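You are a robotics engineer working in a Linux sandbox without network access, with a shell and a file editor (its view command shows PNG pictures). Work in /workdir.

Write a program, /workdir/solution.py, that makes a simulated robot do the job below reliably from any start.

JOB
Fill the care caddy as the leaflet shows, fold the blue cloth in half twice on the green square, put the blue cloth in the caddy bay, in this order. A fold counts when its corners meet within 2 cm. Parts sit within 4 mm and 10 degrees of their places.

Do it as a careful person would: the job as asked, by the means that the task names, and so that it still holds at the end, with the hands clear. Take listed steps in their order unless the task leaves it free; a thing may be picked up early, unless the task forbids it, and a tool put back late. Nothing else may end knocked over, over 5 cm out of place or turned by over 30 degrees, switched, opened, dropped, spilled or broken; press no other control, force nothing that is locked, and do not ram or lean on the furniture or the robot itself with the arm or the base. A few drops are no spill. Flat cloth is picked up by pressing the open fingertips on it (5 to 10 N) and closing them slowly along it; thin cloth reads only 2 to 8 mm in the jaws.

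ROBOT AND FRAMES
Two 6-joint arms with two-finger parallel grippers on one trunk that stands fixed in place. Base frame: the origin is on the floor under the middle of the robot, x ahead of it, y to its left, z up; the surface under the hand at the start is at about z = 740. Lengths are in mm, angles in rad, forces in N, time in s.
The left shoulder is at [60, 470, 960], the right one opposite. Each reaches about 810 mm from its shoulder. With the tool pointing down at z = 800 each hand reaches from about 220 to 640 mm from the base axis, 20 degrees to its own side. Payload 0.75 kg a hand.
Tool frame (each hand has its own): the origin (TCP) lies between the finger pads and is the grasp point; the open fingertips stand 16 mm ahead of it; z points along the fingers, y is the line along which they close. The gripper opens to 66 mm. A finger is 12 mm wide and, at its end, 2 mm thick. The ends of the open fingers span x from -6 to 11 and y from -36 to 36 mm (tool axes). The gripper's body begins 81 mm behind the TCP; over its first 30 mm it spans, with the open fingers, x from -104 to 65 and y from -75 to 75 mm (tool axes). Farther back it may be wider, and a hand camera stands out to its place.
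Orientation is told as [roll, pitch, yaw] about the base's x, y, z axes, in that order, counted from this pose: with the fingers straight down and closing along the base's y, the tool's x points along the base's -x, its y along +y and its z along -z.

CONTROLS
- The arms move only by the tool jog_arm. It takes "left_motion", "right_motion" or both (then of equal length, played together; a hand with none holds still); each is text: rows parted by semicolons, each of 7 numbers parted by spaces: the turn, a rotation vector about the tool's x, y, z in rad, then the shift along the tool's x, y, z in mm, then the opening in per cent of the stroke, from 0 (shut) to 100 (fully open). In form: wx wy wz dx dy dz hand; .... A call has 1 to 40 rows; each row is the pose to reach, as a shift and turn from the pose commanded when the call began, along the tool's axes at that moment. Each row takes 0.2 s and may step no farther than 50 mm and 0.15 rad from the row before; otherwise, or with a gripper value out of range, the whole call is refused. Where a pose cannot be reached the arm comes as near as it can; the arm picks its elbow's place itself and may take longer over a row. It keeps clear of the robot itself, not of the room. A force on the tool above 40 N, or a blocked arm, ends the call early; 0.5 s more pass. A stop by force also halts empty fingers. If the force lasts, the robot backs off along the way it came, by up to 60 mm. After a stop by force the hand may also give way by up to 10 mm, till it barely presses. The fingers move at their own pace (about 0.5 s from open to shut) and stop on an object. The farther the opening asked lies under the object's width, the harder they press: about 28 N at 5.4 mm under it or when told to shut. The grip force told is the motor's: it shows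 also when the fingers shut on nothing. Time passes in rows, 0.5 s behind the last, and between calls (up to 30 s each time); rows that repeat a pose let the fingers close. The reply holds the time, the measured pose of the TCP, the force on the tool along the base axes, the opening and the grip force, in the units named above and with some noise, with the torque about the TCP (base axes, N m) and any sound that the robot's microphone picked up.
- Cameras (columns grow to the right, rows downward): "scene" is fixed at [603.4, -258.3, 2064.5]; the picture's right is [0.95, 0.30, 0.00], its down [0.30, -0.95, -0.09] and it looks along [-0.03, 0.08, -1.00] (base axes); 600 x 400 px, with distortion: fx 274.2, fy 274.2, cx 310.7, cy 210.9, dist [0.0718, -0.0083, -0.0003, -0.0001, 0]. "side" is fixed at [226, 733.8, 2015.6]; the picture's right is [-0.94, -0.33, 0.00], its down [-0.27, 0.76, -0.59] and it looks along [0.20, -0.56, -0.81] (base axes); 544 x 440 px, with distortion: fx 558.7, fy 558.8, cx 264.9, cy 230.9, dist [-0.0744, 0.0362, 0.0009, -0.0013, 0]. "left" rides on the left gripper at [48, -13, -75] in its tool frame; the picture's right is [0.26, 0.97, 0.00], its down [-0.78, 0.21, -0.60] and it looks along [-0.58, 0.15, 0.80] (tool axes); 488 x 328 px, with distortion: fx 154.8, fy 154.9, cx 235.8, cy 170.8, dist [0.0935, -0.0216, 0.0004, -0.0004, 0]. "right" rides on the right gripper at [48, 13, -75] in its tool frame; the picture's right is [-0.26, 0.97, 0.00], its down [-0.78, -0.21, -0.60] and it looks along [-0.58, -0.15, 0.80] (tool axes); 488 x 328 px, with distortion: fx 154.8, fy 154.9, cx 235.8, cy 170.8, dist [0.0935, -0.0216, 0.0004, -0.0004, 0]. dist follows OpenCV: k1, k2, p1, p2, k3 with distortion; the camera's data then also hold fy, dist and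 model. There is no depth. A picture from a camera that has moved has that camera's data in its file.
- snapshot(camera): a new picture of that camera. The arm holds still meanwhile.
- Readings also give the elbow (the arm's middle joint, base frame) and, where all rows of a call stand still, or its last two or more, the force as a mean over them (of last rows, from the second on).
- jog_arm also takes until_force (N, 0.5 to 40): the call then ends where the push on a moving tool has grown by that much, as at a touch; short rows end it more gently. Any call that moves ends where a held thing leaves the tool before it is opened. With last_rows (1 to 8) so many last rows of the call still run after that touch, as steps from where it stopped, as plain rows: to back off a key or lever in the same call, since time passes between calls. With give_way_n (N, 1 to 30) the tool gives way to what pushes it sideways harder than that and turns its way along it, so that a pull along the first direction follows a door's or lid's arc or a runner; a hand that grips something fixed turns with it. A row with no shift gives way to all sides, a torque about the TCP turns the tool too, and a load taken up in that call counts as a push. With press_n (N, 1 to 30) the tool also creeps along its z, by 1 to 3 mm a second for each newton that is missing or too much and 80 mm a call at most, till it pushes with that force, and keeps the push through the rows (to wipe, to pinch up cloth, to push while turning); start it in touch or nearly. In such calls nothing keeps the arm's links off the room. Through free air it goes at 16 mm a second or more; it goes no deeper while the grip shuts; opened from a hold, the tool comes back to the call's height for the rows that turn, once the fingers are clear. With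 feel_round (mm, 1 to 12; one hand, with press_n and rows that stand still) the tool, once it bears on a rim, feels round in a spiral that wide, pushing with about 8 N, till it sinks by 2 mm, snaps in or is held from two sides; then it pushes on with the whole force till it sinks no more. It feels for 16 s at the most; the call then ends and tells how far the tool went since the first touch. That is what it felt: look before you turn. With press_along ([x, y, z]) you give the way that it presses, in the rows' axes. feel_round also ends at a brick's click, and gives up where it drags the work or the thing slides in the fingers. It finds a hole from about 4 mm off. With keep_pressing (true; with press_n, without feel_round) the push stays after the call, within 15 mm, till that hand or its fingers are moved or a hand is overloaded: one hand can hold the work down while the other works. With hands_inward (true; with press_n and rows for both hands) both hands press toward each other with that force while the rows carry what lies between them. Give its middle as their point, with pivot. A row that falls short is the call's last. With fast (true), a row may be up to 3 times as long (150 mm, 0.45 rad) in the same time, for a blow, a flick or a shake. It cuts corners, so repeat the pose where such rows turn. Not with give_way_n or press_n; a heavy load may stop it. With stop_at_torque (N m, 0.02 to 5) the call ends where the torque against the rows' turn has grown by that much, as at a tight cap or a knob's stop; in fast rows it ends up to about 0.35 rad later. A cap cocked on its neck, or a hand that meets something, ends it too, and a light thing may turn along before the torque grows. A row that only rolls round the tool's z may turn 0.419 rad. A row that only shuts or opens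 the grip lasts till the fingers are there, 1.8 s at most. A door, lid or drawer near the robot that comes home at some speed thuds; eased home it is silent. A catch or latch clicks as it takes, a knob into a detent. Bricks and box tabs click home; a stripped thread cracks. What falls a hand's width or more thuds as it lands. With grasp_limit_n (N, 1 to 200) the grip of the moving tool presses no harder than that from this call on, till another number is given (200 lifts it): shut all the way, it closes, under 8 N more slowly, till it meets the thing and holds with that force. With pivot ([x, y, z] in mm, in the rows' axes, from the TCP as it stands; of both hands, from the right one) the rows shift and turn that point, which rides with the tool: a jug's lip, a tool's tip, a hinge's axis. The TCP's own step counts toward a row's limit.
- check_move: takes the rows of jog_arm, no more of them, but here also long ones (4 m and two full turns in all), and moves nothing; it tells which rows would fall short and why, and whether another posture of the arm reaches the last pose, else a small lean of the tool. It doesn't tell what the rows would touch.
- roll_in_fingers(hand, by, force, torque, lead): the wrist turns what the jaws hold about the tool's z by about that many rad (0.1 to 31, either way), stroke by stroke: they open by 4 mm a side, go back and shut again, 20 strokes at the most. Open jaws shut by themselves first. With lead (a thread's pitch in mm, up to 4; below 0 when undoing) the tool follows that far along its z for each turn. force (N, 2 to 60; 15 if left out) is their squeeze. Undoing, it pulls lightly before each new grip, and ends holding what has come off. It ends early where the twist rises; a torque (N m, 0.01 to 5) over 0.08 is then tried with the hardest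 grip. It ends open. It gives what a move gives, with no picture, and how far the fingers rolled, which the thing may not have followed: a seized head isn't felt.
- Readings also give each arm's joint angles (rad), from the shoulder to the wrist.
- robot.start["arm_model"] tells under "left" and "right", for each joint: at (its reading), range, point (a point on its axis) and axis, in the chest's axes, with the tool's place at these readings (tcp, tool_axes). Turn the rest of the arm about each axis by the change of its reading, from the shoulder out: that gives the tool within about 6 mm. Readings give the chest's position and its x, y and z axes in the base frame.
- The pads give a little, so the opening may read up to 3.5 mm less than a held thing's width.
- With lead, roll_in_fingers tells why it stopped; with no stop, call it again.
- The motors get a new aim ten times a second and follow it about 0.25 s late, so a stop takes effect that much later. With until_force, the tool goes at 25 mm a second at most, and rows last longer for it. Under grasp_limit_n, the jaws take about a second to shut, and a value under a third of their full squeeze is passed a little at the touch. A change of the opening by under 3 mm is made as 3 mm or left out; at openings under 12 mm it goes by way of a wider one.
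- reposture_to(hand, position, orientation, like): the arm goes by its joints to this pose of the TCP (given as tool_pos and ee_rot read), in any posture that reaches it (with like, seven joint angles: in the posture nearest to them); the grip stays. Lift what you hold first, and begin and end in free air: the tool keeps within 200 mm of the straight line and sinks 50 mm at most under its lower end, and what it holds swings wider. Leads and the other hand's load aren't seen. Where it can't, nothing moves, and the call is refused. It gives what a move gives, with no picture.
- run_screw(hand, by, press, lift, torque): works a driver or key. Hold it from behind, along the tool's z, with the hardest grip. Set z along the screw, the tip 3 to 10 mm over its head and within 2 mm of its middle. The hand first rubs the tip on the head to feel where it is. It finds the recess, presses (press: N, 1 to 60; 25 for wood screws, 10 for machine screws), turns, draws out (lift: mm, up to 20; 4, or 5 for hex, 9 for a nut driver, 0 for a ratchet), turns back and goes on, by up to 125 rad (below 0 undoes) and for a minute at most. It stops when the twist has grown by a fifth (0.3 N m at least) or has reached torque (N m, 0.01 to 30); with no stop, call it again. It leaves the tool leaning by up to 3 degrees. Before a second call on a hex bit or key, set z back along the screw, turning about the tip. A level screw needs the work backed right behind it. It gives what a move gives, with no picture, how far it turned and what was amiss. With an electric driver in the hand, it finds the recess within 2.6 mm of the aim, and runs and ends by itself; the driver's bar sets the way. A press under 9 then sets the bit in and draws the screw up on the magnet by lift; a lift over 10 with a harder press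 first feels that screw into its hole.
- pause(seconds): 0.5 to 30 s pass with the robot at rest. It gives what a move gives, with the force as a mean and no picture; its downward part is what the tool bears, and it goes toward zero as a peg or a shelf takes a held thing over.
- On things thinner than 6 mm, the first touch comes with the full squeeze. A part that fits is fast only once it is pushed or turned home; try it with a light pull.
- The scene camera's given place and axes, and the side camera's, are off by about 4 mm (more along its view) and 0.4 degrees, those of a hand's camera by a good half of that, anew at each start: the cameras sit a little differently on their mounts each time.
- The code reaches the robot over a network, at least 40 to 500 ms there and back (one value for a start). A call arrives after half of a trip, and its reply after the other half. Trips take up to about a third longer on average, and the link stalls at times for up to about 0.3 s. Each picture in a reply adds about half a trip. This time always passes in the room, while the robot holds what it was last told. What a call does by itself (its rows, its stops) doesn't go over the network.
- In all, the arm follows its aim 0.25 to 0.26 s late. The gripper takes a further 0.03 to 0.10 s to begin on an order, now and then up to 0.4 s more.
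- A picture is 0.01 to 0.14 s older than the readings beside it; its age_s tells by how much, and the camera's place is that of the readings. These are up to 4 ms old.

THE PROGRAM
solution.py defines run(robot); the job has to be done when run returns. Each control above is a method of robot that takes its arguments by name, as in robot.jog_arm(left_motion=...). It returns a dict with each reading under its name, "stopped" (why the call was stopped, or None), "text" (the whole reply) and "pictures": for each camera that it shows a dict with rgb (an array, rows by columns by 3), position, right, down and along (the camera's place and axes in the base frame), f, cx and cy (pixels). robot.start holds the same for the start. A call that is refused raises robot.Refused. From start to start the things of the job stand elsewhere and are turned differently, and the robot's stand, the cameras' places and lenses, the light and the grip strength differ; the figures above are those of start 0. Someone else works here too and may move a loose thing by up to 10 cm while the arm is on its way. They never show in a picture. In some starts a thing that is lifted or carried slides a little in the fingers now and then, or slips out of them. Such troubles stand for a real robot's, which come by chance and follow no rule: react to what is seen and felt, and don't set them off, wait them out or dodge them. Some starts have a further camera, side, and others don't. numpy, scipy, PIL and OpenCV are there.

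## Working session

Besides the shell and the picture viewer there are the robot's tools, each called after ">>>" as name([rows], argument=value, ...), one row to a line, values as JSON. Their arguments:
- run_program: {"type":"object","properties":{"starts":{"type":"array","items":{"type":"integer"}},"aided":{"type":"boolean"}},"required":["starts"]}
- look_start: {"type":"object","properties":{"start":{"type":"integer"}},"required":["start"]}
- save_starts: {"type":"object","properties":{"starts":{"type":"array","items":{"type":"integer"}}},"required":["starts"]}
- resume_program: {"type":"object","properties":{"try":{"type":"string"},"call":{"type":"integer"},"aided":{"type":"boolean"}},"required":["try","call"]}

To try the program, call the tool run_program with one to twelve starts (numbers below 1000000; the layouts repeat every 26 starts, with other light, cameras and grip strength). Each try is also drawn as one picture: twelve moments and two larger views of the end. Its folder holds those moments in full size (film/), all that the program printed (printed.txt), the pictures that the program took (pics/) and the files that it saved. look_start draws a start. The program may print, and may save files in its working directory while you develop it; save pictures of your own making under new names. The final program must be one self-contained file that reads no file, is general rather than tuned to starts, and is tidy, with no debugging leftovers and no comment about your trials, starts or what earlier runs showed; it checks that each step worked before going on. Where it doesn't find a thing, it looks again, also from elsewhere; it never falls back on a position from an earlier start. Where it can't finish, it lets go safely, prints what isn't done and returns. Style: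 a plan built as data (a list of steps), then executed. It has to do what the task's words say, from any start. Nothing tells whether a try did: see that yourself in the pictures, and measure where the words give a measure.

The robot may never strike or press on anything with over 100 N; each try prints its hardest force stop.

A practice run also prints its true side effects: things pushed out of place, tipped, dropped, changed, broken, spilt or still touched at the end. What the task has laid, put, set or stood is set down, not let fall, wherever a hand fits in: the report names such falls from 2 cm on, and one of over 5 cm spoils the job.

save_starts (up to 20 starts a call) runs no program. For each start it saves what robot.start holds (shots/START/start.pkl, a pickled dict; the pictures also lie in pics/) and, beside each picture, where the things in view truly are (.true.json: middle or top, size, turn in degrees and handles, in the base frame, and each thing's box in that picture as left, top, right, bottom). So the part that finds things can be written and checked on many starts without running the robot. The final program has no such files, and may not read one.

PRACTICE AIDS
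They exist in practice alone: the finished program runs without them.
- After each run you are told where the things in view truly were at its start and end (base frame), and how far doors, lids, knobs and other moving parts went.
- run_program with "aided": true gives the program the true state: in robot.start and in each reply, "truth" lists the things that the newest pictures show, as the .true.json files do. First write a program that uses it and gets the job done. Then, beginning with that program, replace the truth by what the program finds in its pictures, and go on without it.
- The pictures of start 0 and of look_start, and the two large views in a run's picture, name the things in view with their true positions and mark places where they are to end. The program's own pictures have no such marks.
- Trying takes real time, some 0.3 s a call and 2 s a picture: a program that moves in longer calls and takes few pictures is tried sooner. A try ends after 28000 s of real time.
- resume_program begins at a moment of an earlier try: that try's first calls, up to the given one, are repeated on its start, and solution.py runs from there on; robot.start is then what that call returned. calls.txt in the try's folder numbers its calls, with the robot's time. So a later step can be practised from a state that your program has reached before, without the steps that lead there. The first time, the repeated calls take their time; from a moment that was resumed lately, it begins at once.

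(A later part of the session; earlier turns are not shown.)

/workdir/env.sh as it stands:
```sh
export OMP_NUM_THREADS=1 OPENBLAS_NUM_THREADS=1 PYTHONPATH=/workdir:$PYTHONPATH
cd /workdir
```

```bash
cd /workdir; cat src/70_cloth_sight.py src/20_arm.py
```

```text
# ---------------------------------------------------------------- the cloth and how it is seen

CLOTH = 281.0                     # the side of the open cloth
LEFT, RIGHT = 0, 1
ACROSS, INWARD = np.arange(-56, 57, 2.0), np.arange(-60, 110, 1.0)     # the map of a corner: its rows and columns
EDGE_STEPS = np.arange(-2, 9)     # by how many columns an edge may go inward from one row to the next


@dataclass
class Cloth:
    """Its near corners, which stay below, and its far ones, which are folded onto them; the left one comes first."""
    lower: np.ndarray
    upper: np.ndarray
    skew: float = -5.0            # by how much the crease's middle lies to the left of the lower corners' middle
    doubts: tuple = (3.0, 3.0)    # by how much the lower corners may be off
    tip: np.ndarray = None        # the outermost point at the two right corners

    @property
    def middle(self):
        return on_table(np.mean([self.lower, self.upper], (0, 1)))

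    def frame(self, side):
        """The frame of a lower corner: x runs towards the crease, y towards the other side."""
        leftward = flat(self.lower[LEFT] - self.lower[RIGHT])
        return pose(on_table(self.lower[side]), np.c_[np.cross(leftward, UP), leftward * (1 if side == RIGHT else -1), UP])

    def gap(self, side):
        return apply(inverse(self.frame(side)), self.upper[side])[:2]


def blueness(rgb):
    """About 0.11 for the cloth and not over 0 for the rest, in light and in shade."""
    red, green, blue = np.moveaxis(rgb, -1, 0)
    return np.minimum(blue - green, 2 * (green - red)) / (red + green + blue + 0.02)


def cloth_evidence(pictures, grid):
    """For each point, 1 where the cloth shows, -1 where something else does and 0 where it is out of sight."""
    votes = 0
    for picture in pictures:
        pixels = picture.pixels(grid)
        votes += np.where(blueness(picture.sample(picture.rgb, pixels)) > 0.045, 1, -1) * picture.shows(pixels)
    return np.sign(votes)


def largest_patch(mask):
    patches, _ = ndimage.label(ndimage.binary_opening(mask))
    return patches == 1 + np.argmax(np.bincount(patches.ravel(), minlength=2)[1:])


def cloth_points(pictures, around, reach, height):
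    """The points of the largest patch of cloth near a place, taken to lie at this height over the table."""
    grid = table_grid(around[0] + reach * np.array([-1, 1]), around[1] + reach * np.array([-1, 1]), 2.0, TABLE + height)
    return grid[largest_patch(cloth_evidence(pictures, grid) > 0)]


def fit_corner(frame, pictures, length, doubt):
    """The frame of a corner near this one, with the cloth towards x and y, and the share of its edges that show there."""
    places = np.arange(6, length, 4.0)[:, None]
    edges = Edges.join([Edges.of(places * along, along, -inward, "blue") for along, inward in (np.eye(3)[:2], np.eye(3)[1::-1])])
    return fit(lambda eye: edges, frame, pictures, (doubt, doubt, 0, 0, 0, 4), (10, 6, 4, 2.5, 1.5))


def outermost(picture, frame):
    """The point of the cloth that juts out farthest near a corner's frame; None if that is hidden."""
    inward = unit(frame[:3, 0] + frame[:3, 1])
    along, across = np.mgrid[-38:39, -52:53]
    grid = on_table(frame[:3, 3], 1.5) + along[..., None] * inward + across[..., None] * np.cross(UP, inward)
    seen = cloth_evidence([picture], grid)
    cloth = largest_patch(seen > 0)
    if cloth.sum() < 60:
        return None
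    first = along[cloth].min()
    tip = cloth & (along < first + 5)
    if first < -34 or np.abs(across[tip]).max() > 50 or np.mean(seen[ndimage.binary_dilation(tip, iterations=3)] == 0) > 0.1:
        return None
    return grid[tip].mean(0) - inward * (along[tip].mean() - first + 2.5)


def open_cloth(pictures, grid):
    """The cloth that lies open in these pictures, and how much of it does."""
    square, score = best_square(cloth_evidence(pictures, grid), grid, CLOTH / 2)
    if score < 0.45:
        return None, 0.0
    corners, shares = [], []
    for x, y in ((-1, 1), (-1, -1), (1, 1), (1, -1)):
        guess = square @ pose([x * CLOTH / 2, y * CLOTH / 2, 1], np.diag([-x, -y, 1.0]))
        seen, share = fit_corner(guess, pictures, 110, 6)
        corners.append((seen if share > 0.4 else guess)[:3, 3])
        shares.append(share)
    return Cloth(*np.reshape(corners, (2, 2, 3))), min(shares)


def corner_map(picture, corner, inward):
    """In each row of a corner's map, where the cloth begins; and for each cell, how plainly an edge shows on the cloth."""
    across = np.arange(ACROSS[0], ACROSS[-1] + 1)[:, None, None] * np.cross(UP, inward)
    pixels = picture.pixels(corner + across + INWARD[:, None] * inward)
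    rgb = picture.sample(picture.rgb, pixels)
    cloth = ndimage.binary_opening((blueness(ndimage.gaussian_filter(rgb, (0.7, 0.7, 0))) > 0.04) & picture.shows(pixels))
    inner = ndimage.binary_erosion(cloth, iterations=2, border_value=1)
    if inner.sum() < 500:
        raise Trouble("the cloth's corner is not where it was")
    nearest = ndimage.distance_transform_edt(~inner, return_distances=False, return_indices=True)
    shade = np.log(rgb.sum(-1) + 0.05)[tuple(nearest)]
    a, b, aa, ab, bb = (ndimage.gaussian_filter(shade, 1.1, order) for order in ((1, 0), (0, 1), (2, 0), (1, 1), (0, 2)))
    line = (aa + bb) / 2 + np.hypot((aa - bb) / 2, ab) + 0.2 * np.hypot(a, b)
    line = np.where(inner, np.clip(line / (np.median(line[inner]) + 0.004) - 1.6, -1, 1.5), -0.3)
    outline = np.where(cloth.any(1), INWARD[cloth.argmax(1)] - 2, INWARD[-1])
    return outline[::2], ndimage.maximum_filter1d(line, 2, 0)[::2]


def cheapest_edges(cost):
    """For each cell, the cost of the best edge from there to the first row, and a function that gives its columns."""
    total, steps = cost.copy(), np.zeros(cost.shape, int)
    reached = np.clip(np.arange(len(INWARD)) + EDGE_STEPS[:, None], 0, len(INWARD) - 1)
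    for row in range(1, len(cost)):
        options = total[row - 1][reached] + (0.07 * np.abs(EDGE_STEPS - 2) ** 1.5 + 0.6 * (EDGE_STEPS < 0))[:, None]
        total[row] += options.min(0)
        steps[row] = np.take_along_axis(reached, options.argmin(0)[None], 0)[0]

    def columns(row, column):
        return columns(row - 1, steps[row, column]) + [column] if row else [column]
    return total, columns


def unlikely(misses):
    """The cost of misses, told in their usual size; now and then one is much greater."""
    return 2.5 * np.log1p(np.square(misses) / 4)


def corner_choices(picture, frame, doubt):
    """Places for the lower of two corners near a frame, a few for the upper one, and the cost of each pair.

    The upper layer's edges follow the outline or a dark line; the lower layer has to account for the rest of the outline.
    """
    corner, inward = frame[:3, 3] + 2 * UP, unit(frame[:3, 0] + frame[:3, 1])
    axes = np.array([np.cross(UP, inward), inward])
    outline, line = corner_map(picture, corner, inward)
    depth = INWARD - outline[:, None]
    cost = np.where(depth < -1, 3.0, np.where(depth < 2.7, -0.25, -line)) * np.exp(-0.5 * (ACROSS / 45) ** 2)[:, None]
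    (first, first_columns), (last, last_columns) = cheapest_edges(cost), cheapest_edges(cost[::-1])
    tips = first + last[::-1] - cost + 0.5 * (ACROSS[:, None] ** 2 + INWARD ** 2) / doubt ** 2

    places = np.reshape(np.meshgrid(*[np.arange(-24, 25, 1.5)] * 2), (2, -1)).T
    slants, run = np.arange(-15, 16, 3.0), ACROSS - places[:, 0, None, None]
    miss = (places[:, 1, None, None] + np.abs(run) * np.tan(np.radians(45 + slants))[:, None] - outline) / (1.2 + 0.036 * np.abs(run))
    misfit = np.array([run < 0, run >= 0]) * miss ** 2 / (1 + miss ** 2) * np.exp(-0.5 * (ACROSS / 21) ** 2)
    protrusion, shortfall = 2.25 * np.sum(misfit * (miss < 0), -1) + 0.5 * (slants / 7) ** 2, 0.5 * misfit * (miss > 0)

    uppers, costs = [], []
    for row, column in sorted(np.argwhere(tips == ndimage.minimum_filter(tips, (7, 13))), key=lambda cell: tips[tuple(cell)])[:6]:
        edge = INWARD[first_columns(row, column) + last_columns(len(ACROSS) - 1 - row, column)[-2::-1]]
        uppers.append((ACROSS[row], INWARD[column] - 1.5))
        costs.append(tips[row, column] + np.min(protrusion + shortfall @ np.clip((edge - outline - 2) / 2, 0, 1), -1).sum(0))
    return corner + (places + (0, 1)) @ axes, corner + np.array(uppers) @ axes, np.array(costs)


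def crease_of(points, frame):
    """How far the strip reaches along its right corner's x at seven places from left to right, and the y of its middle there."""
    local = apply(inverse(frame), points)
    places = np.linspace(CLOTH - 25, 25, 7)
    depths = np.array([local[np.abs(local[:, 1] - place) < 3, 0].max(initial=0) for place in places])
    band = local[np.abs(local[:, 0] - np.interp(-local[:, 1], -places, depths) + 20) < 6, 1]
    return depths, (band.min() + band.max()) / 2 if len(band) else CLOTH / 2


def folded_strip(cloth, choices, depths, middle):
    """The cloth, folded once, that best agrees with the choices for its corners, with its crease and with what was expected."""
    back, sides = inverse(cloth.frame(RIGHT)), []
    for expected, doubt, (lowers, uppers, costs), depth in zip(apply(back, cloth.lower), cloth.doubts, choices, depths[[0, -1]]):
        x, y = (apply(back, lowers) - expected)[:, :2].T
        costs = costs + unlikely((2 * depth - x - expected[0] - apply(back, uppers)[:, :1] - 272) / 7)
        sides.append((x, y, costs.min(0) + 1.5 * unlikely(np.hypot(x, y) / doubt), costs.argmin(0)))
    (left_x, left_y, left_cost), (right_x, right_y, right_cost) = np.array(sides[LEFT][:3])[..., None], sides[RIGHT][:3]
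    skew = middle - (norm(cloth.lower[LEFT] - cloth.lower[RIGHT]) + left_y + right_y) / 2 + 0.4 * (left_x - right_x)
    total = left_cost + right_cost + unlikely((skew - cloth.skew) / 4) + unlikely((left_y - right_y) / 4)
    best = np.unravel_index(total.argmin(), total.shape)
    return Cloth(np.array([choices[side][0][best[side]] for side in (LEFT, RIGHT)]),
                 np.array([choices[side][1][sides[side][3][best[side]]] for side in (LEFT, RIGHT)]), (skew[best] + cloth.skew) / 2)


@dataclass
class Stack:
    """The cloth folded twice, by its outline: x of its frame runs from the loose corners to the folded one."""
    frame: np.ndarray
    sides: np.ndarray
    fullness: float
    folded_corner: np.ndarray

    @staticmethod
    def of(points, diagonal):
        """The stack that these points show, its diagonal having about that bearing."""
        if len(points) < 1000:
            raise Trouble("the folded cloth is not where it was")
        middle, sides, angle = cv2.minAreaRect(np.float32(points[:, :2]))
        frame = flat_pose(*middle, np.radians(wound_near(angle + 45, diagonal, 90)))
        along = apply(inverse(frame), points)[:, 0]
        tip = points[along > along.max() - 10].mean(0)
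        tip += frame[:3, 0] * (along.max() - apply(inverse(frame), tip)[0])
        return Stack(frame, np.array(sides), 4 * len(points) / np.prod(sides), on_table(tip))

    @property
    def tidy(self):
        return self.sides.max() < 180 and self.sides.min() > 110 and self.fullness > 0.75


# ---------------------------------------------------------------- arms

UPPER_ARM, FOREARM, HAND = 305.85, 300.0, 199.7
UPPER_ARM_RISE = 1.3748           # elevation of the upper arm at joint reading zero
STROKE = 66.0                     # opening of the gripper
JOINTS = [0, 1, 3, 4, 5, 6]       # the robot lists a seventh joint that does not move
SAG = np.radians([0.0, -0.22, -0.17, 0.0, 0.0, 0.0])        # how far a joint's aim has to lead it,
FRICTION = np.radians([0.17, 0.55, 0.3, 0.3, 0.2, 0.28])    # for its load and in the way it moves
AGILITY = np.radians([0.3, 0.07, 0.14, 0.8, 0.8, 0.8])      # how much of a fine correction each joint takes on
MAX_ROWS = 40


class Arm:
    """One arm: its kinematics, the errors of its readings, and its motions in true coordinates."""

    def __init__(self, robot, name):
        self.robot, self.name = robot, name
        self.sign = 1 if name == "right" else -1
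        model = robot.start["arm_model"][name]
        self.shoulder = np.round(robot.start["chest position"], -1) + model["point"][1]
        self.limits = np.array(model["range"])[JOINTS]
        self.errors = np.zeros(15)      # joint offsets, shift of the base, shift and turn of the camera
        self.opening, self.snapped = STROKE, False
        self.drag = 4.0                 # what friction alone reads as an upward force while the tool sinks
        self.white = white_of(robot.start["pictures"][name]["rgb"])
        self.take_readings(robot.start)
        self.command, self.doubt = self.reading, 0.2
        self.mount = self.told_mount = inverse(self.reading) @ camera_pose(robot.start["pictures"][name])

    def take_readings(self, reply):
        axes = Rotation.from_euler("xyz", reply[f"{self.name}_ee_rot"]).as_matrix() @ FINGERS_DOWN
        self.reading = pose(reply[f"{self.name}_tool_pos"], axes)
        self.joints = np.array(reply[f"{self.name}_joint angles"])[JOINTS]
        self.width = reply[f"{self.name}_gripper_width"]
        self.force = np.array(reply[f"{self.name}_contact_force"])
        self.reply = reply

    def forward(self, joints):
        """The pose of the tool of a faultless arm at these joint angles."""
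        sign = self.sign
        axes = turn([0, 0, sign * joints[0]])
        wrist = self.shoulder + axes @ turn([0, joints[1] - UPPER_ARM_RISE, 0])[:, 0] * UPPER_ARM
        axes = axes @ turn([0, joints[1] + joints[2] - np.pi / 2, 0])
        wrist = wrist + axes[:, 0] * FOREARM
        axes = axes @ turn([sign * joints[3], 0, 0]) @ turn([0, joints[4] + np.pi / 2, 0])
        axes = axes @ turn([0, 0, sign * joints[5]])
        return pose(wrist + axes[:, 2] * HAND, axes)

    def backward(self, tool):
        """The joint angles of a faultless arm for this pose, stretched out if it is too far."""
        wrist = tool[:3, 3] - HAND * tool[:3, 2] - self.shoulder
        heading = np.arctan2(wrist[1], wrist[0])
        span = np.clip(norm(wrist), 60, UPPER_ARM + FOREARM - 1)
        rise = np.arctan2(wrist[2], np.hypot(wrist[0], wrist[1]))
        upper = rise + np.arccos((UPPER_ARM ** 2 + span ** 2 - FOREARM ** 2) / (2 * UPPER_ARM * span))
        fore = rise - np.arccos((FOREARM ** 2 + span ** 2 - UPPER_ARM ** 2) / (2 * FOREARM * span))
        axes = turn([0, 0, heading]) @ turn([0, -fore, 0])
        along, side, above = axes.T @ tool[:3, 2]
        roll, pitch = np.arctan2(side, -above), np.arccos(np.clip(along, -1, 1))
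        rest = (axes @ turn([roll, 0, 0]) @ turn([0, pitch + np.pi / 2, 0])).T @ tool[:3, 0]
        shoulder = UPPER_ARM_RISE - upper
        return np.array([self.sign * heading, shoulder, np.pi / 2 - shoulder - fore,
                         self.sign * roll, pitch, self.sign * np.arctan2(rest[1], rest[0])])

    def true_pose(self, joints, errors=None):
        errors = self.errors if errors is None else errors
        return shifted(self.forward(joints + errors[:6]), errors[6:9])

    def corrected(self, reading, joints, errors=None):
        """Where the tool truly is when it is read at this pose."""
        return self.true_pose(joints, errors) @ inverse(self.forward(joints)) @ reading

    def true_mount(self, errors=None):
        errors = self.errors if errors is None else errors
        return pose(self.mount[:3, 3] + errors[9:12], turn(errors[12:15]) @ self.mount[:3, :3])

    def joints_for(self, tool):
        """The joint readings at which the tool truly has this pose."""
        return self.backward(shifted(tool, -self.errors[6:9])) - self.errors[:6]

    @property
    def tool(self):
        return self.corrected(self.reading, self.joints)

    def heading_to(self, point):
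        return bearing(np.asarray(point)[:2] - self.shoulder[:2])

    def slack(self, tool):
        """How far this pose is inside the arm's comfortable range (mm, or as much at the joints)."""
        joints = self.joints_for(tool)
        span = norm(tool[:3, 3] - HAND * tool[:3, 2] - self.shoulder - self.errors[6:9])
        room = min(np.min(joints - self.limits[:, 0]), np.min(self.limits[:, 1] - joints)) - 0.1
        wrist = min(joints[4] - 0.3, 2.2 - abs(joints[3]))
        return min(592 - span, 150 * min(room, wrist))

    def jog(self, path, openings=None, **options):
        """Send the arm through these joint readings, one for each row."""
        openings = [self.opening] * len(path) if openings is None else list(openings)
        for first in range(0, len(path), MAX_ROWS):
            rows, back = [], inverse(self.command)
            for joints, opening in zip(path[first:first + MAX_ROWS], openings[first:]):
                goal = self.forward(joints)
                step = back @ goal
                rows.append(" ".join(f"{v:.4f}" for v in
                                     (*turn_vector(step), *step[:3, 3], 100 * opening / STROKE)))
            self.take_readings(self.robot.jog_arm(**{f"{self.name}_motion": ";".join(rows)}, **options))
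            self.opening = opening
            self.snapped |= any(sound in self.reply["text"] for sound in ("snap", "click"))
            # Rows count from the robot's own aim, which it moves untold when it halts or presses.
            halted = self.reply["stopped"] or "out of reach" in self.reply["text"]
            self.command = self.reading if halted else goal
            if "press_n" in options and not halted:
                sunk = self.reading[2, 3] - 1.8 * options["press_n"] - goal[2, 3]
                along = goal[:3, :3] @ options.get("press_along", UP)
                self.command = shifted(goal, along * sunk / along[2])
            self.doubt = 1.0 if halted or "press_n" in options else self.doubt
            if halted:
                return False
        return True

    def aim(self):
        return self.backward(self.command)

    def free_move(self, way, speed):
        """A move through free air; how far it ends from its goal tells where the robot's aim has got to."""
        arrived = self.follow(way, speed)
        if arrived:
            miss = self.reading @ inverse(self.forward(way(1)))
            self.command = blend(self.command, miss @ self.command, self.doubt)
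            self.doubt = max(self.doubt / (1 + self.doubt), 0.2)
        return arrived

    def follow(self, way, speed, keep_lead=False, **options):
        """Move along way(0..1), which gives joint readings, easing in and out."""
        shares = np.linspace(0, 1, 41)
        samples = [self.forward(way(s)) for s in shares]
        times = np.cumsum([0] + [max(norm(b[:3, 3] - a[:3, 3]) / min(speed * 0.2, 44),
                                     norm(turn_vector(b @ inverse(a))) / 0.125, 1e-6)
                                 for a, b in zip(samples, samples[1:])])
        count = int(np.ceil(times[-1])) + 3
        pace = np.minimum(np.minimum(np.arange(1, count + 1), np.arange(count, 0, -1)) / 2.5, 1)
        first_lead, path = self.aim() - way(0), []
        for row, s in enumerate(np.interp(np.cumsum(pace) / pace.sum(), times / times[-1], shares)):
            moving = np.clip((way(s) - way(max(s - 0.1, 0))) / np.radians(0.1), -1, 1)
            taken_up = 0 if keep_lead else min((row + 1) / 4, 1)
            path.append(way(s) + (1 - taken_up) * first_lead + taken_up * (SAG + moving * FRICTION))
        return self.jog(path, **options)

    def arc(self, first, last):
        """The shortest way of the joints between two poses, lifted where it would dip under its ends."""
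        start, goal, heights = self.joints_for(first), self.joints_for(last), (first[2, 3], last[2, 3])

        def way(s):
            between = self.true_pose(start + s * (goal - start))
            return self.joints_for(shifted(between, UP * max(np.interp(s, (0, 1), heights) - between[2, 3], 0)))
        return way

    def swing(self, tool, speed=220):
        return self.free_move(self.arc(self.tool, tool), speed)

    def lift(self, height, speed=150):
        """Go straight up to a height."""
        tool = self.tool
        return self.free_move(lambda s: self.joints_for(shifted(tool, s * (height - tool[2, 3]) * UP)), speed)

    def trace(self, way, speed=150, **options):
        """Move the tool through the poses way(0..1), beginning where it is."""
        return self.follow(lambda s: self.joints_for(way(s)), speed, **options)

    def line(self, tool, speed=150, **options):
        start = self.tool
        return self.trace(lambda s: blend(start, tool, s), speed, **options)

    def creep(self, shift, speed=30, **options):
        """Go on by a short straight step with the joints loaded as they are."""
        return self.line(shifted(self.tool, shift), speed, keep_lead=True, **options)

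    def miss(self, tool, point, allowed, at=None):
        """How far the tool is from a pose: a point of it seen from above, and its axes, in shares of what is allowed."""
        at = self.tool if at is None else at
        across, lean = allowed
        return np.r_[(apply(tool, point) - apply(at, point))[:2] / across,
                     np.degrees(turn_vector(tool @ inverse(at))) / [lean, lean, 2.0]]

    def steer(self, tool, point, allowed, sink=0.0):
        """One step against the miss, and down by sink; the wrist, which sticks least, does the most."""
        here = self.true_pose(self.joints)
        slopes = np.array([self.miss(tool, point, allowed, here) -
                           self.miss(tool, point, allowed, self.true_pose(self.joints + 1e-3 * step))
                           for step in np.diag(AGILITY)]).T / 1e-3
        change = AGILITY * (slopes.T @ np.linalg.solve(slopes @ slopes.T + 0.1 * np.eye(5), self.miss(tool, point, allowed)))
        change *= 0.85 * min(1, np.radians(3) / np.abs(change).max())
        if sink:
            there = self.true_pose(self.joints + change)
            change = self.joints_for(shifted(there, (apply(here, point) - apply(there, point) - sink)[2] * UP)) - self.joints
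        way = np.sign(change) * (np.abs(change) > np.radians(0.06))
        lead = self.aim() - self.joints
        return self.jog([self.aim() + change + way * np.clip(0.6 * FRICTION - way * (lead - SAG), 0, 1.5 * FRICTION)])

    def settle(self, tool, point, allowed, tries=6):
        """Work off what friction leaves of the miss; allowed holds mm across and degrees of lean."""
        for _ in range(tries):
            miss = self.miss(tool, point, allowed)
            if max(norm(miss[:2]), norm(miss[2:4]), abs(miss[4])) < 1:
                return True
            self.steer(tool, point, allowed)
        return False

    def lower(self, tool, point, allowed, push=4.0, step=4.0):
        """Steer down to a pose in short steps, until it is reached, something snaps or it takes more than push (N)."""
        def gap():
            return (apply(self.tool, point) - apply(tool, point))[2]

        for _ in range(int(gap() / step + push / 2) + 6):
            before = gap()
            if before < 1.0 or self.snapped or not self.steer(tool, point, allowed, min(before, step)):
                return
            print("      step gap %.1f drag %.1f" % (gap(), self.drag), (apply(self.tool, point) - apply(tool, point))[:2], self.force)
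            if before - gap() > 0.6 * step:
                self.drag += 0.25 * np.clip(self.force[2] - self.drag, -2, 2)
            elif self.force[2] > self.drag + push:
                return

    def set_opening(self, opening, rows=1, **options):
        openings = np.linspace(self.opening, opening, rows + 1)[1:]
        return self.jog([self.aim()] * rows, openings, **options)

    def look(self):
        return Picture(self.robot.snapshot(camera=self.name)["pictures"][self.name], self)
```

```bash
cd /workdir; cat exp/c6.py; cat /tmp/f4.py; python /tmp/f4.py | grep -E '^11[6-9]' | cut -c1-170; cat /tmp/g2.py
```

```text
from dev.full import *
TAIL=[(112,88,152,210,0),(30,50,100,217,0),(12,30,45,222,8),(14,20,14,225,25)]
VARIANTS=[[(137,140,50,155,0),(-5,125,55,165,0),(-6,66,125,195,0),(-6,20,30,220,0)]+TAIL,
[(137,140,50,155,0),(-5,125,55,165,0),(-3,68,112,195,0),(2,20,28,220,0)]+TAIL,
[(137,145,50,155,0),(-10,132,58,165,0),(-4,80,108,190,0),(2,20,24,220,0)]+TAIL]
def main(robot):
    CHECKPOINT=lib.CHECKPOINT; b=Bench(robot); b.calibrate(); CHECKPOINT(b,'calibrated')
    v=start_number()//26%len(VARIANTS); print('  R variant',v)
    FIRST_FOLD.stances[:]=VARIANTS[v]
    lib.even_up=lambda b: lib.keep_on_square(b) or True
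    fold_once(b); CHECKPOINT(b,'tidy')
    fold_again(b); CHECKPOINT(b,'two')
run=logged(main)
import glob,re,sys,numpy as np
rows=[]
for d in sorted(glob.glob('/workdir/runs/1[01][0-9]_*')+glob.glob('/workdir/runs/09[5-9]_*')):
    try: t=open(d+'/full.txt').read()
    except: continue
    m=re.search(r'R stack spread (\d+)/(\d+) DCAB (\S+) top (\d+)',t)
    if not m: continue
    s=list(re.finditer(r'R strip true A (\S+) B (\S+) seen .* DC (\d+) top (\d+)',t[:m.start()]))
    if not s: continue
    n=len(re.findall('R fix',t[:m.start()])); s=s[-1]
    A,B=eval(s.group(1)),eval(s.group(2)); D,C,A2,B2=np.array(eval(m.group(3)))
    e=list(re.finditer(r'R stack spread (\d+)/(\d+)',t))[-1]
    w=re.findall(r'pinch width (\S+)',t[:m.start()])
    rows.append((np.hypot(*A),'%s fix%d A %s B %s top %s DC %s w %s | AD %s mid %s BC %s z %d,%d | %s/%s end %s/%s'%(d.split('/')[-1].replace('start',''),n,A,B,s.group(4),s.group(3),w[-1] if w else '',(A2-D)[:2],((A2+D)/2)[:2].round().astype(int),(B2-C)[:2],D[2],A2[2],m.group(1),m.group(2),e.group(1),e.group(2))))
for _,r in sorted(rows): print(r.replace(', ',','))
116_958 fix0 A [6,3] B [4,-4] top 18 DC 279 w 3.4 | AD [-5 -1] mid [-2 -4] BC [ 4 -4] z 7,15 | 6/15 end 14/19
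116_961 fix0 A [4,6] B [5,-3] top 18 DC 281 w 3.0 | AD [-4  0] mid [4 4] BC [ 4 -4] z 6,14 | 9/14 end 9/13
116_167 fix0 A [2,7] B [6,-5] top 18 DC 281 w 2.6 | AD [-5  7] mid [-2  6] BC [ 6 -6] z 9,12 | 14/17 end 14/19
119_1171 fix0 A [6,6] B [-1,-3] top 39 DC 281 w 3.4 | AD [-4  7] mid [7 6] BC [-2 -4] z 17,17 | 13/19 end 13/19
118_1097 fix0 A [3,8] B [-18,-4] top 37 DC 281 w 2.2 | AD [-16   4] mid [-4  2] BC [-16  -4] z 12,12 | 21/24 end 21/24
119_1184 fix0 A [3,8] B [5,-4] top 18 DC 279 w 4.0 | AD [-8  3] mid [-4 -2] BC [ 4 -4] z 7,17 | 11/19 end 11/19
116_951 fix0 A [9,2] B [3,-2] top 18 DC 279 w 2.8 | AD [ 0 -2] mid [ 2 -1] BC [ 4 -4] z 7,16 | 6/16 end 6/14
119_1188 fix0 A [9,4] B [2,-1] top 19 DC 281 w 3.9 | AD [-4  0] mid [0 2] BC [2 0] z 6,15 | 4/14 end 4/14
118_1126 fix0 A [0,10] B [1,-4] top 19 DC 281 w 33.6 | AD [-16   0] mid [6 0] BC [ 2 -4] z 13,14 | 16/19 end 16/19
119_1176 fix0 A [10,1] B [2,1] top 18 DC 281 w 3.4 | AD [ 4 -8] mid [-3  4] BC [2 0] z 6,15 | 9/14 end 9/14
118_1151 fix0 A [1,11] B [3,-2] top 19 DC 282 w 2.9 | AD [-1  2] mid [16 -1] BC [ 2 -4] z 15,25 | 19/29 end 19/29
118_1116 fix0 A [-8,9] B [-9,-3] top 20 DC 281 w 3.8 | AD [-12   5] mid [-4 -2] BC [-8 -6] z 5,17 | 15/22 end 15/22
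119_1192 fix0 A [-8,9] B [-1,-12] top 19 DC 277 w 2.4 | AD [-14   8] mid [-1  0] BC [ -4 -12] z 6,16 | 17/20 end 17/20
116_957 fix0 A [2,12] B [7,-2] top 18 DC 281 w 3.2 | AD [-6  2] mid [-5  3] BC [ 8 -4] z 5,14 | 14/18 end 20/21
118_1152 fix0 A [5,12] B [13,-7] top 17 DC 282 w 4.0 | AD [-8  6] mid [-2 -1] BC [12 -8] z 6,16 | 16/20 end 16/20
118_1142 fix0 A [6,13] B [23,-10] top 21 DC 281 w 2.3 | AD [-3 -2] mid [-4 -1] BC [22 -8] z 5,1 | 24/24 end 24/24
118_1100 fix0 A [-8,12] B [42,0] top 22 DC 281 w 2.6 | AD [-18  -1] mid [9 8] BC [40 -6] z 31,27 | 41/49 end 41/49
119_1189 fix0 A [8,13] B [22,-9] top 21 DC 279 w 2.9 | AD [-8 -2] mid [-2  1] BC [ 20 -12] z 10,1 | 24/24 end 24/24
119_1191 fix0 A [8,13] B [24,-12] top 20 DC 281 w 3.9 | AD [-4  4] mid [-6 -2] BC [ 24 -10] z 16,16 | 27/27 end 27/27
118_1149 fix0 A [16,0] B [3,3] top 17 DC 282 w 2.3 | AD [ 3 -7] mid [2 8] BC [2 2] z 7,14 | 13/15 end 13/15
116_163 fix4 A [16,1] B [1,-1] top 19 DC 265 w 4.4 | AD [  4 -12] mid [-15 -18] BC [-2  4] z 19,6 | 29/29 end 40/40
116_169 fix3 A [15,6] B [8,-1] top 18 DC 263 w 3.4 | AD [  8 -12] mid [-20 -62] BC [ 0 -4] z 16,5 | 73/73 end 64/64
118_1123 fix0 A [16,4] B [10,0] top 16 DC 282 w 2.5 | AD [ 2 -8] mid [-3  2] BC [10  0] z 8,13 | 11/13 end 11/13
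118_1125 fix0 A [-4,16] B [72,2] top 28 DC 281 w 33.3 | AD [-10  13] mid [5 4] BC [72 -2] z 19,19 | 73/73 end 73/73
119_1180 fix0 A [18,4] B [11,-1] top 17 DC 281 w 3.4 | AD [14 -3] mid [-3  2] BC [12  0] z 10,16 | 16/18 end 16/18
119_1193 fix0 A [-10,17] B [-4,-12] top 18 DC 269 w 3.1 | AD [-23  12] mid [-6 -2] BC [ -6 -16] z 6,13 | 26/27 end 26/27
119_1170 fix0 A [19,9] B [7,10] top 21 DC 280 w 2.2 | AD [ -20 -114] mid [26 65] BC [4 8] z 11,18 | 132/132 end 132/132
119_1185 fix0 A [-13,17] B [-4,-9] top 18 DC 269 w 2.4 | AD [-34   4] mid [ 6 -4] BC [ -6 -10] z 8,15 | 34/35 end 34/35
116_956 fix4 A [21,-5] B [13,13] top 18 DC 266 w 2.6 | AD [16  2] mid [2 1] BC [ 8 12] z 8,21 | 16/25 end 23/26
119_1172 fix0 A [18,12] B [2,-8] top 41 DC 278 w 3.9 | AD [-4 -5] mid [-6  0] BC [ 0 -8] z 18,6 | 10/19 end 10/19
118_1099 fix0 A [-18,13] B [-16,-7] top 21 DC 281 w 3.1 | AD [-6 27] mid [17  6] BC [-16  -6] z 6,20 | 31/36 end 31/36
118_1168 fix0 A [23,3] B [3,5] top 17 DC 269 w 2.5 | AD [ 9 -6] mid [-6 -2] BC [2 4] z 8,16 | 11/15 end 11/15
116_952 fix4 A [17,22] B [-10,3] top 31 DC 263 w 3.6 | AD [-18   8] mid [  1 -14] BC [-10  12] z 14,16 | 28/31 end 30/33
116_946 fix4 A [24,35] B [8,-3] top 30 DC 243 w 5.4 | AD [-39 -56] mid [  4 -34] BC [ 2 -8] z 11,16 | 69/70 end 115/115
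from dev.full import *
import sys,re
for run in sorted(sum([glob.glob('/workdir/runs/'+p) for p in sys.argv[1:]],[])):
    run=run.split('/')[-1]
    txt=open(f'/workdir/runs/{run}/full.txt').read(); m=re.search(r'== checkpoint (\d+) one',txt)
    if not m: print(run,'none',txt[-200:]); continue
    shots,order=looks(run); n=int(m.group(1)); k=len(re.findall('r track',txt[:m.start()]))
    ck=pickle.load(open(f'/workdir/runs/{run}/ck_{n:04d}.pkl','rb')); b=ck[1][0]; off=(b.square[:3,3]-ck[2]['green square']['top'])*[1,1,0]
    sel=[s for s in shots if s[0]<=n][-4-k:-2]; C=[(np.array(s[2]['own_corners'])+off)[order] for s in sel]
    F=Cloth(C[0][:2].copy(),C[0][2:].copy()).frame(LEFT); L=lambda p:apply(inverse(F),p)
    s=re.search(r'strip true (.*?) seen .* top (\d+) (\S+) yaw (\S+)',txt); v=re.search(r'variant (\d+)',txt)
    print(v.group(1),run[9:],'D',*[js(L(c)[0,:2]) for c in C[1:]],'| A-D',*[js((L(c)[2]-L(c)[0])[:2]) for c in C[-3:-1]],'|',s.group(1),'top',s.group(2),s.group(3))
```

```bash
cd /workdir; . ./env.sh; cat /tmp/h2.py; cat dev/full.py; for s in 1185 1193 1192; do grep -E "R |track|pinch" runs/119_start$s/full.txt | tail -14 | cut -c1-200; echo; done
```

```text
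from dev.full import *
import sys
shots,order=looks(sys.argv[1]); ims=[]
for i in eval(sys.argv[2]):
    n,p,t=shots[i]; im=bgr(p)[40:220,120:370]; ims.append(label(cv2.resize(im,None,fx=2,fy=2,interpolation=cv2.INTER_CUBIC),n))
grid(ims,3,'/tmp/a.png')
"""Hooks that log the finished program's estimates against the truth (aided runs only)."""
from dev.view import *
import lib,pickle,os,glob
from dev.fold import enh,ri
from dev.filllib import errors,final,NAMES
lib.DEBUG=lambda *a:None
S=dict(order=None,shots=[])
def offset(b): return (b.square[:3,3]-b.robot.truth['green square']['top'])*[1,1,0]
def corners(b): return np.array(b.robot.truth['blue cloth']['own_corners'])+offset(b)
def true_cloth(b):
    c=corners(b)[S['order']]; return Cloth(c[:2].copy(),c[2:].copy())
def js(a): return str(ri(a)).replace(' ','')
def note(b,tag,*more):
    if 'blue cloth' not in b.robot.truth: return
    c=corners(b); k=b.cloth; t=b.robot.truth['blue cloth']
    if tag.startswith('open'):
        S['order']=[int(np.argmin(np.linalg.norm(c-q,axis=1))) for q in np.vstack([k.lower,k.upper])]
        print('  R',tag,'err',js((np.vstack([k.lower,k.upper])-c[S['order']])[:,:2]),'top',t['top_z']-TABLE)
    elif tag=='strip':
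        T=true_cloth(b); print('  R strip true A',js(T.gap(0)),'B',js(T.gap(1)),'seen',js(k.gap(0)),js(k.gap(1)),'err',js((np.vstack([k.upper,k.lower])-np.vstack([T.upper,T.lower]))[:,:2]),'DC %.0f top %.0f'%(norm(T.lower[0]-T.lower[1]),t['top_z']-TABLE),js(more[0]),'yaw %.0f'%bearing(T.frame(1)[:3,0]))
    elif tag.startswith('track'):
        T=true_cloth(b); print('  r',tag,'prior',js((more[1][:3,3]-T.lower[more[0]])[:2]),'err',js((k.lower-T.lower)[:,:2]),'gap',js(T.gap(more[0])),'top %.0f'%(t['top_z']-TABLE))
    elif tag.startswith('place'):
        T=true_cloth(b); print('  r',tag,'err',js(apply(inverse(more[0]),(T.lower[1]+T.upper[1])/2)[:2]*-1),'in hand AD',js(([T.upper[0],T.lower[0]]-apply(b.right.tool,TIP))@more[0][:3,:3]))
    elif tag=='stack':
        d=c[:,None]-c[None]; o=c[S['order']]; bay=lib.bay_frame(b)[:3,3]
        print('  R stack spread %.0f/%.0f'%(np.linalg.norm(d[...,:2],axis=2).max(),np.linalg.norm(d,axis=2).max()),'DCAB',js(o-on_table(o[[1,3]].mean(0))),'top %.0f open %s'%(t['top_z']-TABLE,t['lies_open']),'from bay',js((np.mean(t['corners'],0)+offset(b)-bay)[:2]))
lib.NOTE=note
def checkpoint(b,name):
    pickle.dump(S['order'],open('order.pkl','wb')); b.robot.checkpoint((b,S['order']),name)
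lib.CHECKPOINT=checkpoint
lib.REPORT=lambda b: b.robot.truth and print('  survey',errors(b))
_look=Arm.look
def look(arm):
    p=_look(arm); t=arm.robot.truth.get('blue cloth'); S['shots'].append((len(arm.robot.log)+arm.robot.base,p,t)); return p
Arm.look=look
def start_number(): return int(os.getcwd().split('start')[-1])
def restore(robot,run,name,which=-1):
    import re
    d=f'/workdir/runs/{run:03d}_start{start_number()}'; n=[int(m) for m in re.findall(rf'== checkpoint (\d+) .*{name}',open(d+'/full.txt').read())][which]
    b,S['order']=robot.restore(f'{d}/ck_{n:04d}.pkl'); b.robot=b.left.robot=b.right.robot=robot; return b
def logged(f):
    def run(robot):
        try: f(robot)
        finally:
            for _,p,_ in S['shots']: p.rgb=None
            pickle.dump((S['shots'],S['order']),open('looks.pkl','wb'))
    return run
def looks(run):
    shots,order=pickle.load(open(f'/workdir/runs/{run}/looks.pkl','rb'))
    for _,p,_ in shots: p.update()
    return shots,order
def results(pattern,also=()):
    for l in sorted(glob.glob('/workdir/runs/'+pattern),key=lambda r:int(r.split('_start')[1])):
        print('==',l.split('_start')[1]); print('\n'.join(t.strip()[2*t.startswith('  R'):] for t in open(l+'/full.txt') if t.startswith(('  R',*also)) or 'Error' in t or 'Refused' in t or 'Trouble' in t or t.startswith(('Stopped','looking','the '))))
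  R open 0.33 err [[12,-5],[3,6],[3,-1],[0,-5]] top 3.0
  R open 0.33 err [[12,-4],[2,6],[3,0],[0,-5]] top 3.0
  R open 0.83 err [[13,1],[0,6],[3,0],[1,-5]] top 3.0
  R open 0.42 err [[11,0],[0,6],[3,0],[2,-4]] top 3.0
   pinch width 1.7
  r track 1 prior [3,-8] err [[1,5],[-3,7]] gap [115,99] top 167
  r track 1 prior [2,5] err [[1,4],[-3,7]] gap [37,46] top 117
  r track 1 prior [1,3] err [[1,4],[-3,7]] gap [15,26] top 61
  r track 0 prior [-2,-1] err [[-2,-1],[1,3]] gap [10,17] top 28
  R strip true A [-10,13] B [-5,-6] seen [-9,15] [2,1] err [[2,1],[4,5],[0,3],[-2,-3]] DC 282 top 18 [129,130,130,131,131,106,76] yaw 4
   pinch width 1.9
  R strip true A [-13,17] B [-4,-9] seen [-10,23] [1,2] err [[2,-2],[3,6],[-1,4],[-2,-5]] DC 269 top 18 [134,134,135,136,136,113,79] yaw 1
   pinch width 2.4
  R stack spread 34/35 DCAB [[23,-6,8],[3,5,1],[-11,-2,15],[-3,-5,3]] top 31 open 0.3 from bay [-119,-609]

  R open 0.70 err [[10,-3],[3,5],[15,-8],[3,0]] top 5.0
  R open 0.71 err [[10,-4],[3,4],[11,-5],[3,0]] top 5.0
  R open 0.79 err [[9,-2],[0,5],[3,-1],[6,1]] top 4.0
  R open 0.76 err [[9,-3],[1,4],[3,-2],[0,1]] top 4.0
   pinch width 1.7
  r track 1 prior [5,-7] err [[1,3],[-1,4]] gap [110,97] top 169
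  r track 1 prior [2,2] err [[2,3],[-1,5]] gap [32,48] top 119
  r track 1 prior [1,3] err [[1,2],[-1,4]] gap [12,28] top 62
  r track 0 prior [0,1] err [[0,1],[1,2]] gap [7,14] top 29
  R strip true A [-17,10] B [-4,-13] seen [-20,10] [0,-13] err [[-1,2],[-1,1],[2,1],[-5,1]] DC 276 top 18 [126,127,128,128,129,132,136] yaw 2
   pinch width 1.7
  R strip true A [-10,17] B [-4,-12] seen [-7,21] [1,-15] err [[3,-2],[1,2],[1,2],[-4,5]] DC 269 top 18 [141,141,139,140,140,138,141] yaw -3
   pinch width 3.1
  R stack spread 26/27 DCAB [[6,-8,6],[3,8,1],[-17,4,13],[-3,-8,1]] top 26 open 0.3 from bay [-120,-598]

  R open 0.57 err [[5,-6],[1,0],[9,-1],[1,0]] top 11.0
  R open 0.68 err [[8,-5],[2,0],[9,0],[1,0]] top 11.0
  R open 0.70 err [[8,-5],[2,0],[9,-1],[0,0]] top 11.0
  R open 0.72 err [[8,-7],[2,-2],[13,-5],[2,-1]] top 4.0
  R open 0.66 err [[8,-6],[2,-2],[12,-3],[2,-1]] top 4.0
  R open 0.65 err [[9,-6],[2,-2],[12,-3],[2,0]] top 4.0
   pinch width 2.4
  r track 1 prior [0,-13] err [[-2,0],[-1,2]] gap [111,99] top 169
  r track 1 prior [-1,0] err [[-2,0],[0,1]] gap [33,49] top 118
  r track 1 prior [-2,0] err [[-2,0],[0,2]] gap [11,26] top 63
  r track 0 prior [-2,-1] err [[-2,-1],[2,-1]] gap [9,14] top 31
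  R strip true A [-8,9] B [-1,-12] seen [-7,10] [0,-9] err [[0,-3],[1,1],[-1,-1],[0,-2]] DC 277 top 19 [133,131,130,132,132,134,138] yaw -0
   pinch width 2.4
  R stack spread 17/20 DCAB [[6,-4,6],[2,6,1],[-8,4,16],[-2,-6,2]] top 31 open 0.29 from bay [-114,-556]
```

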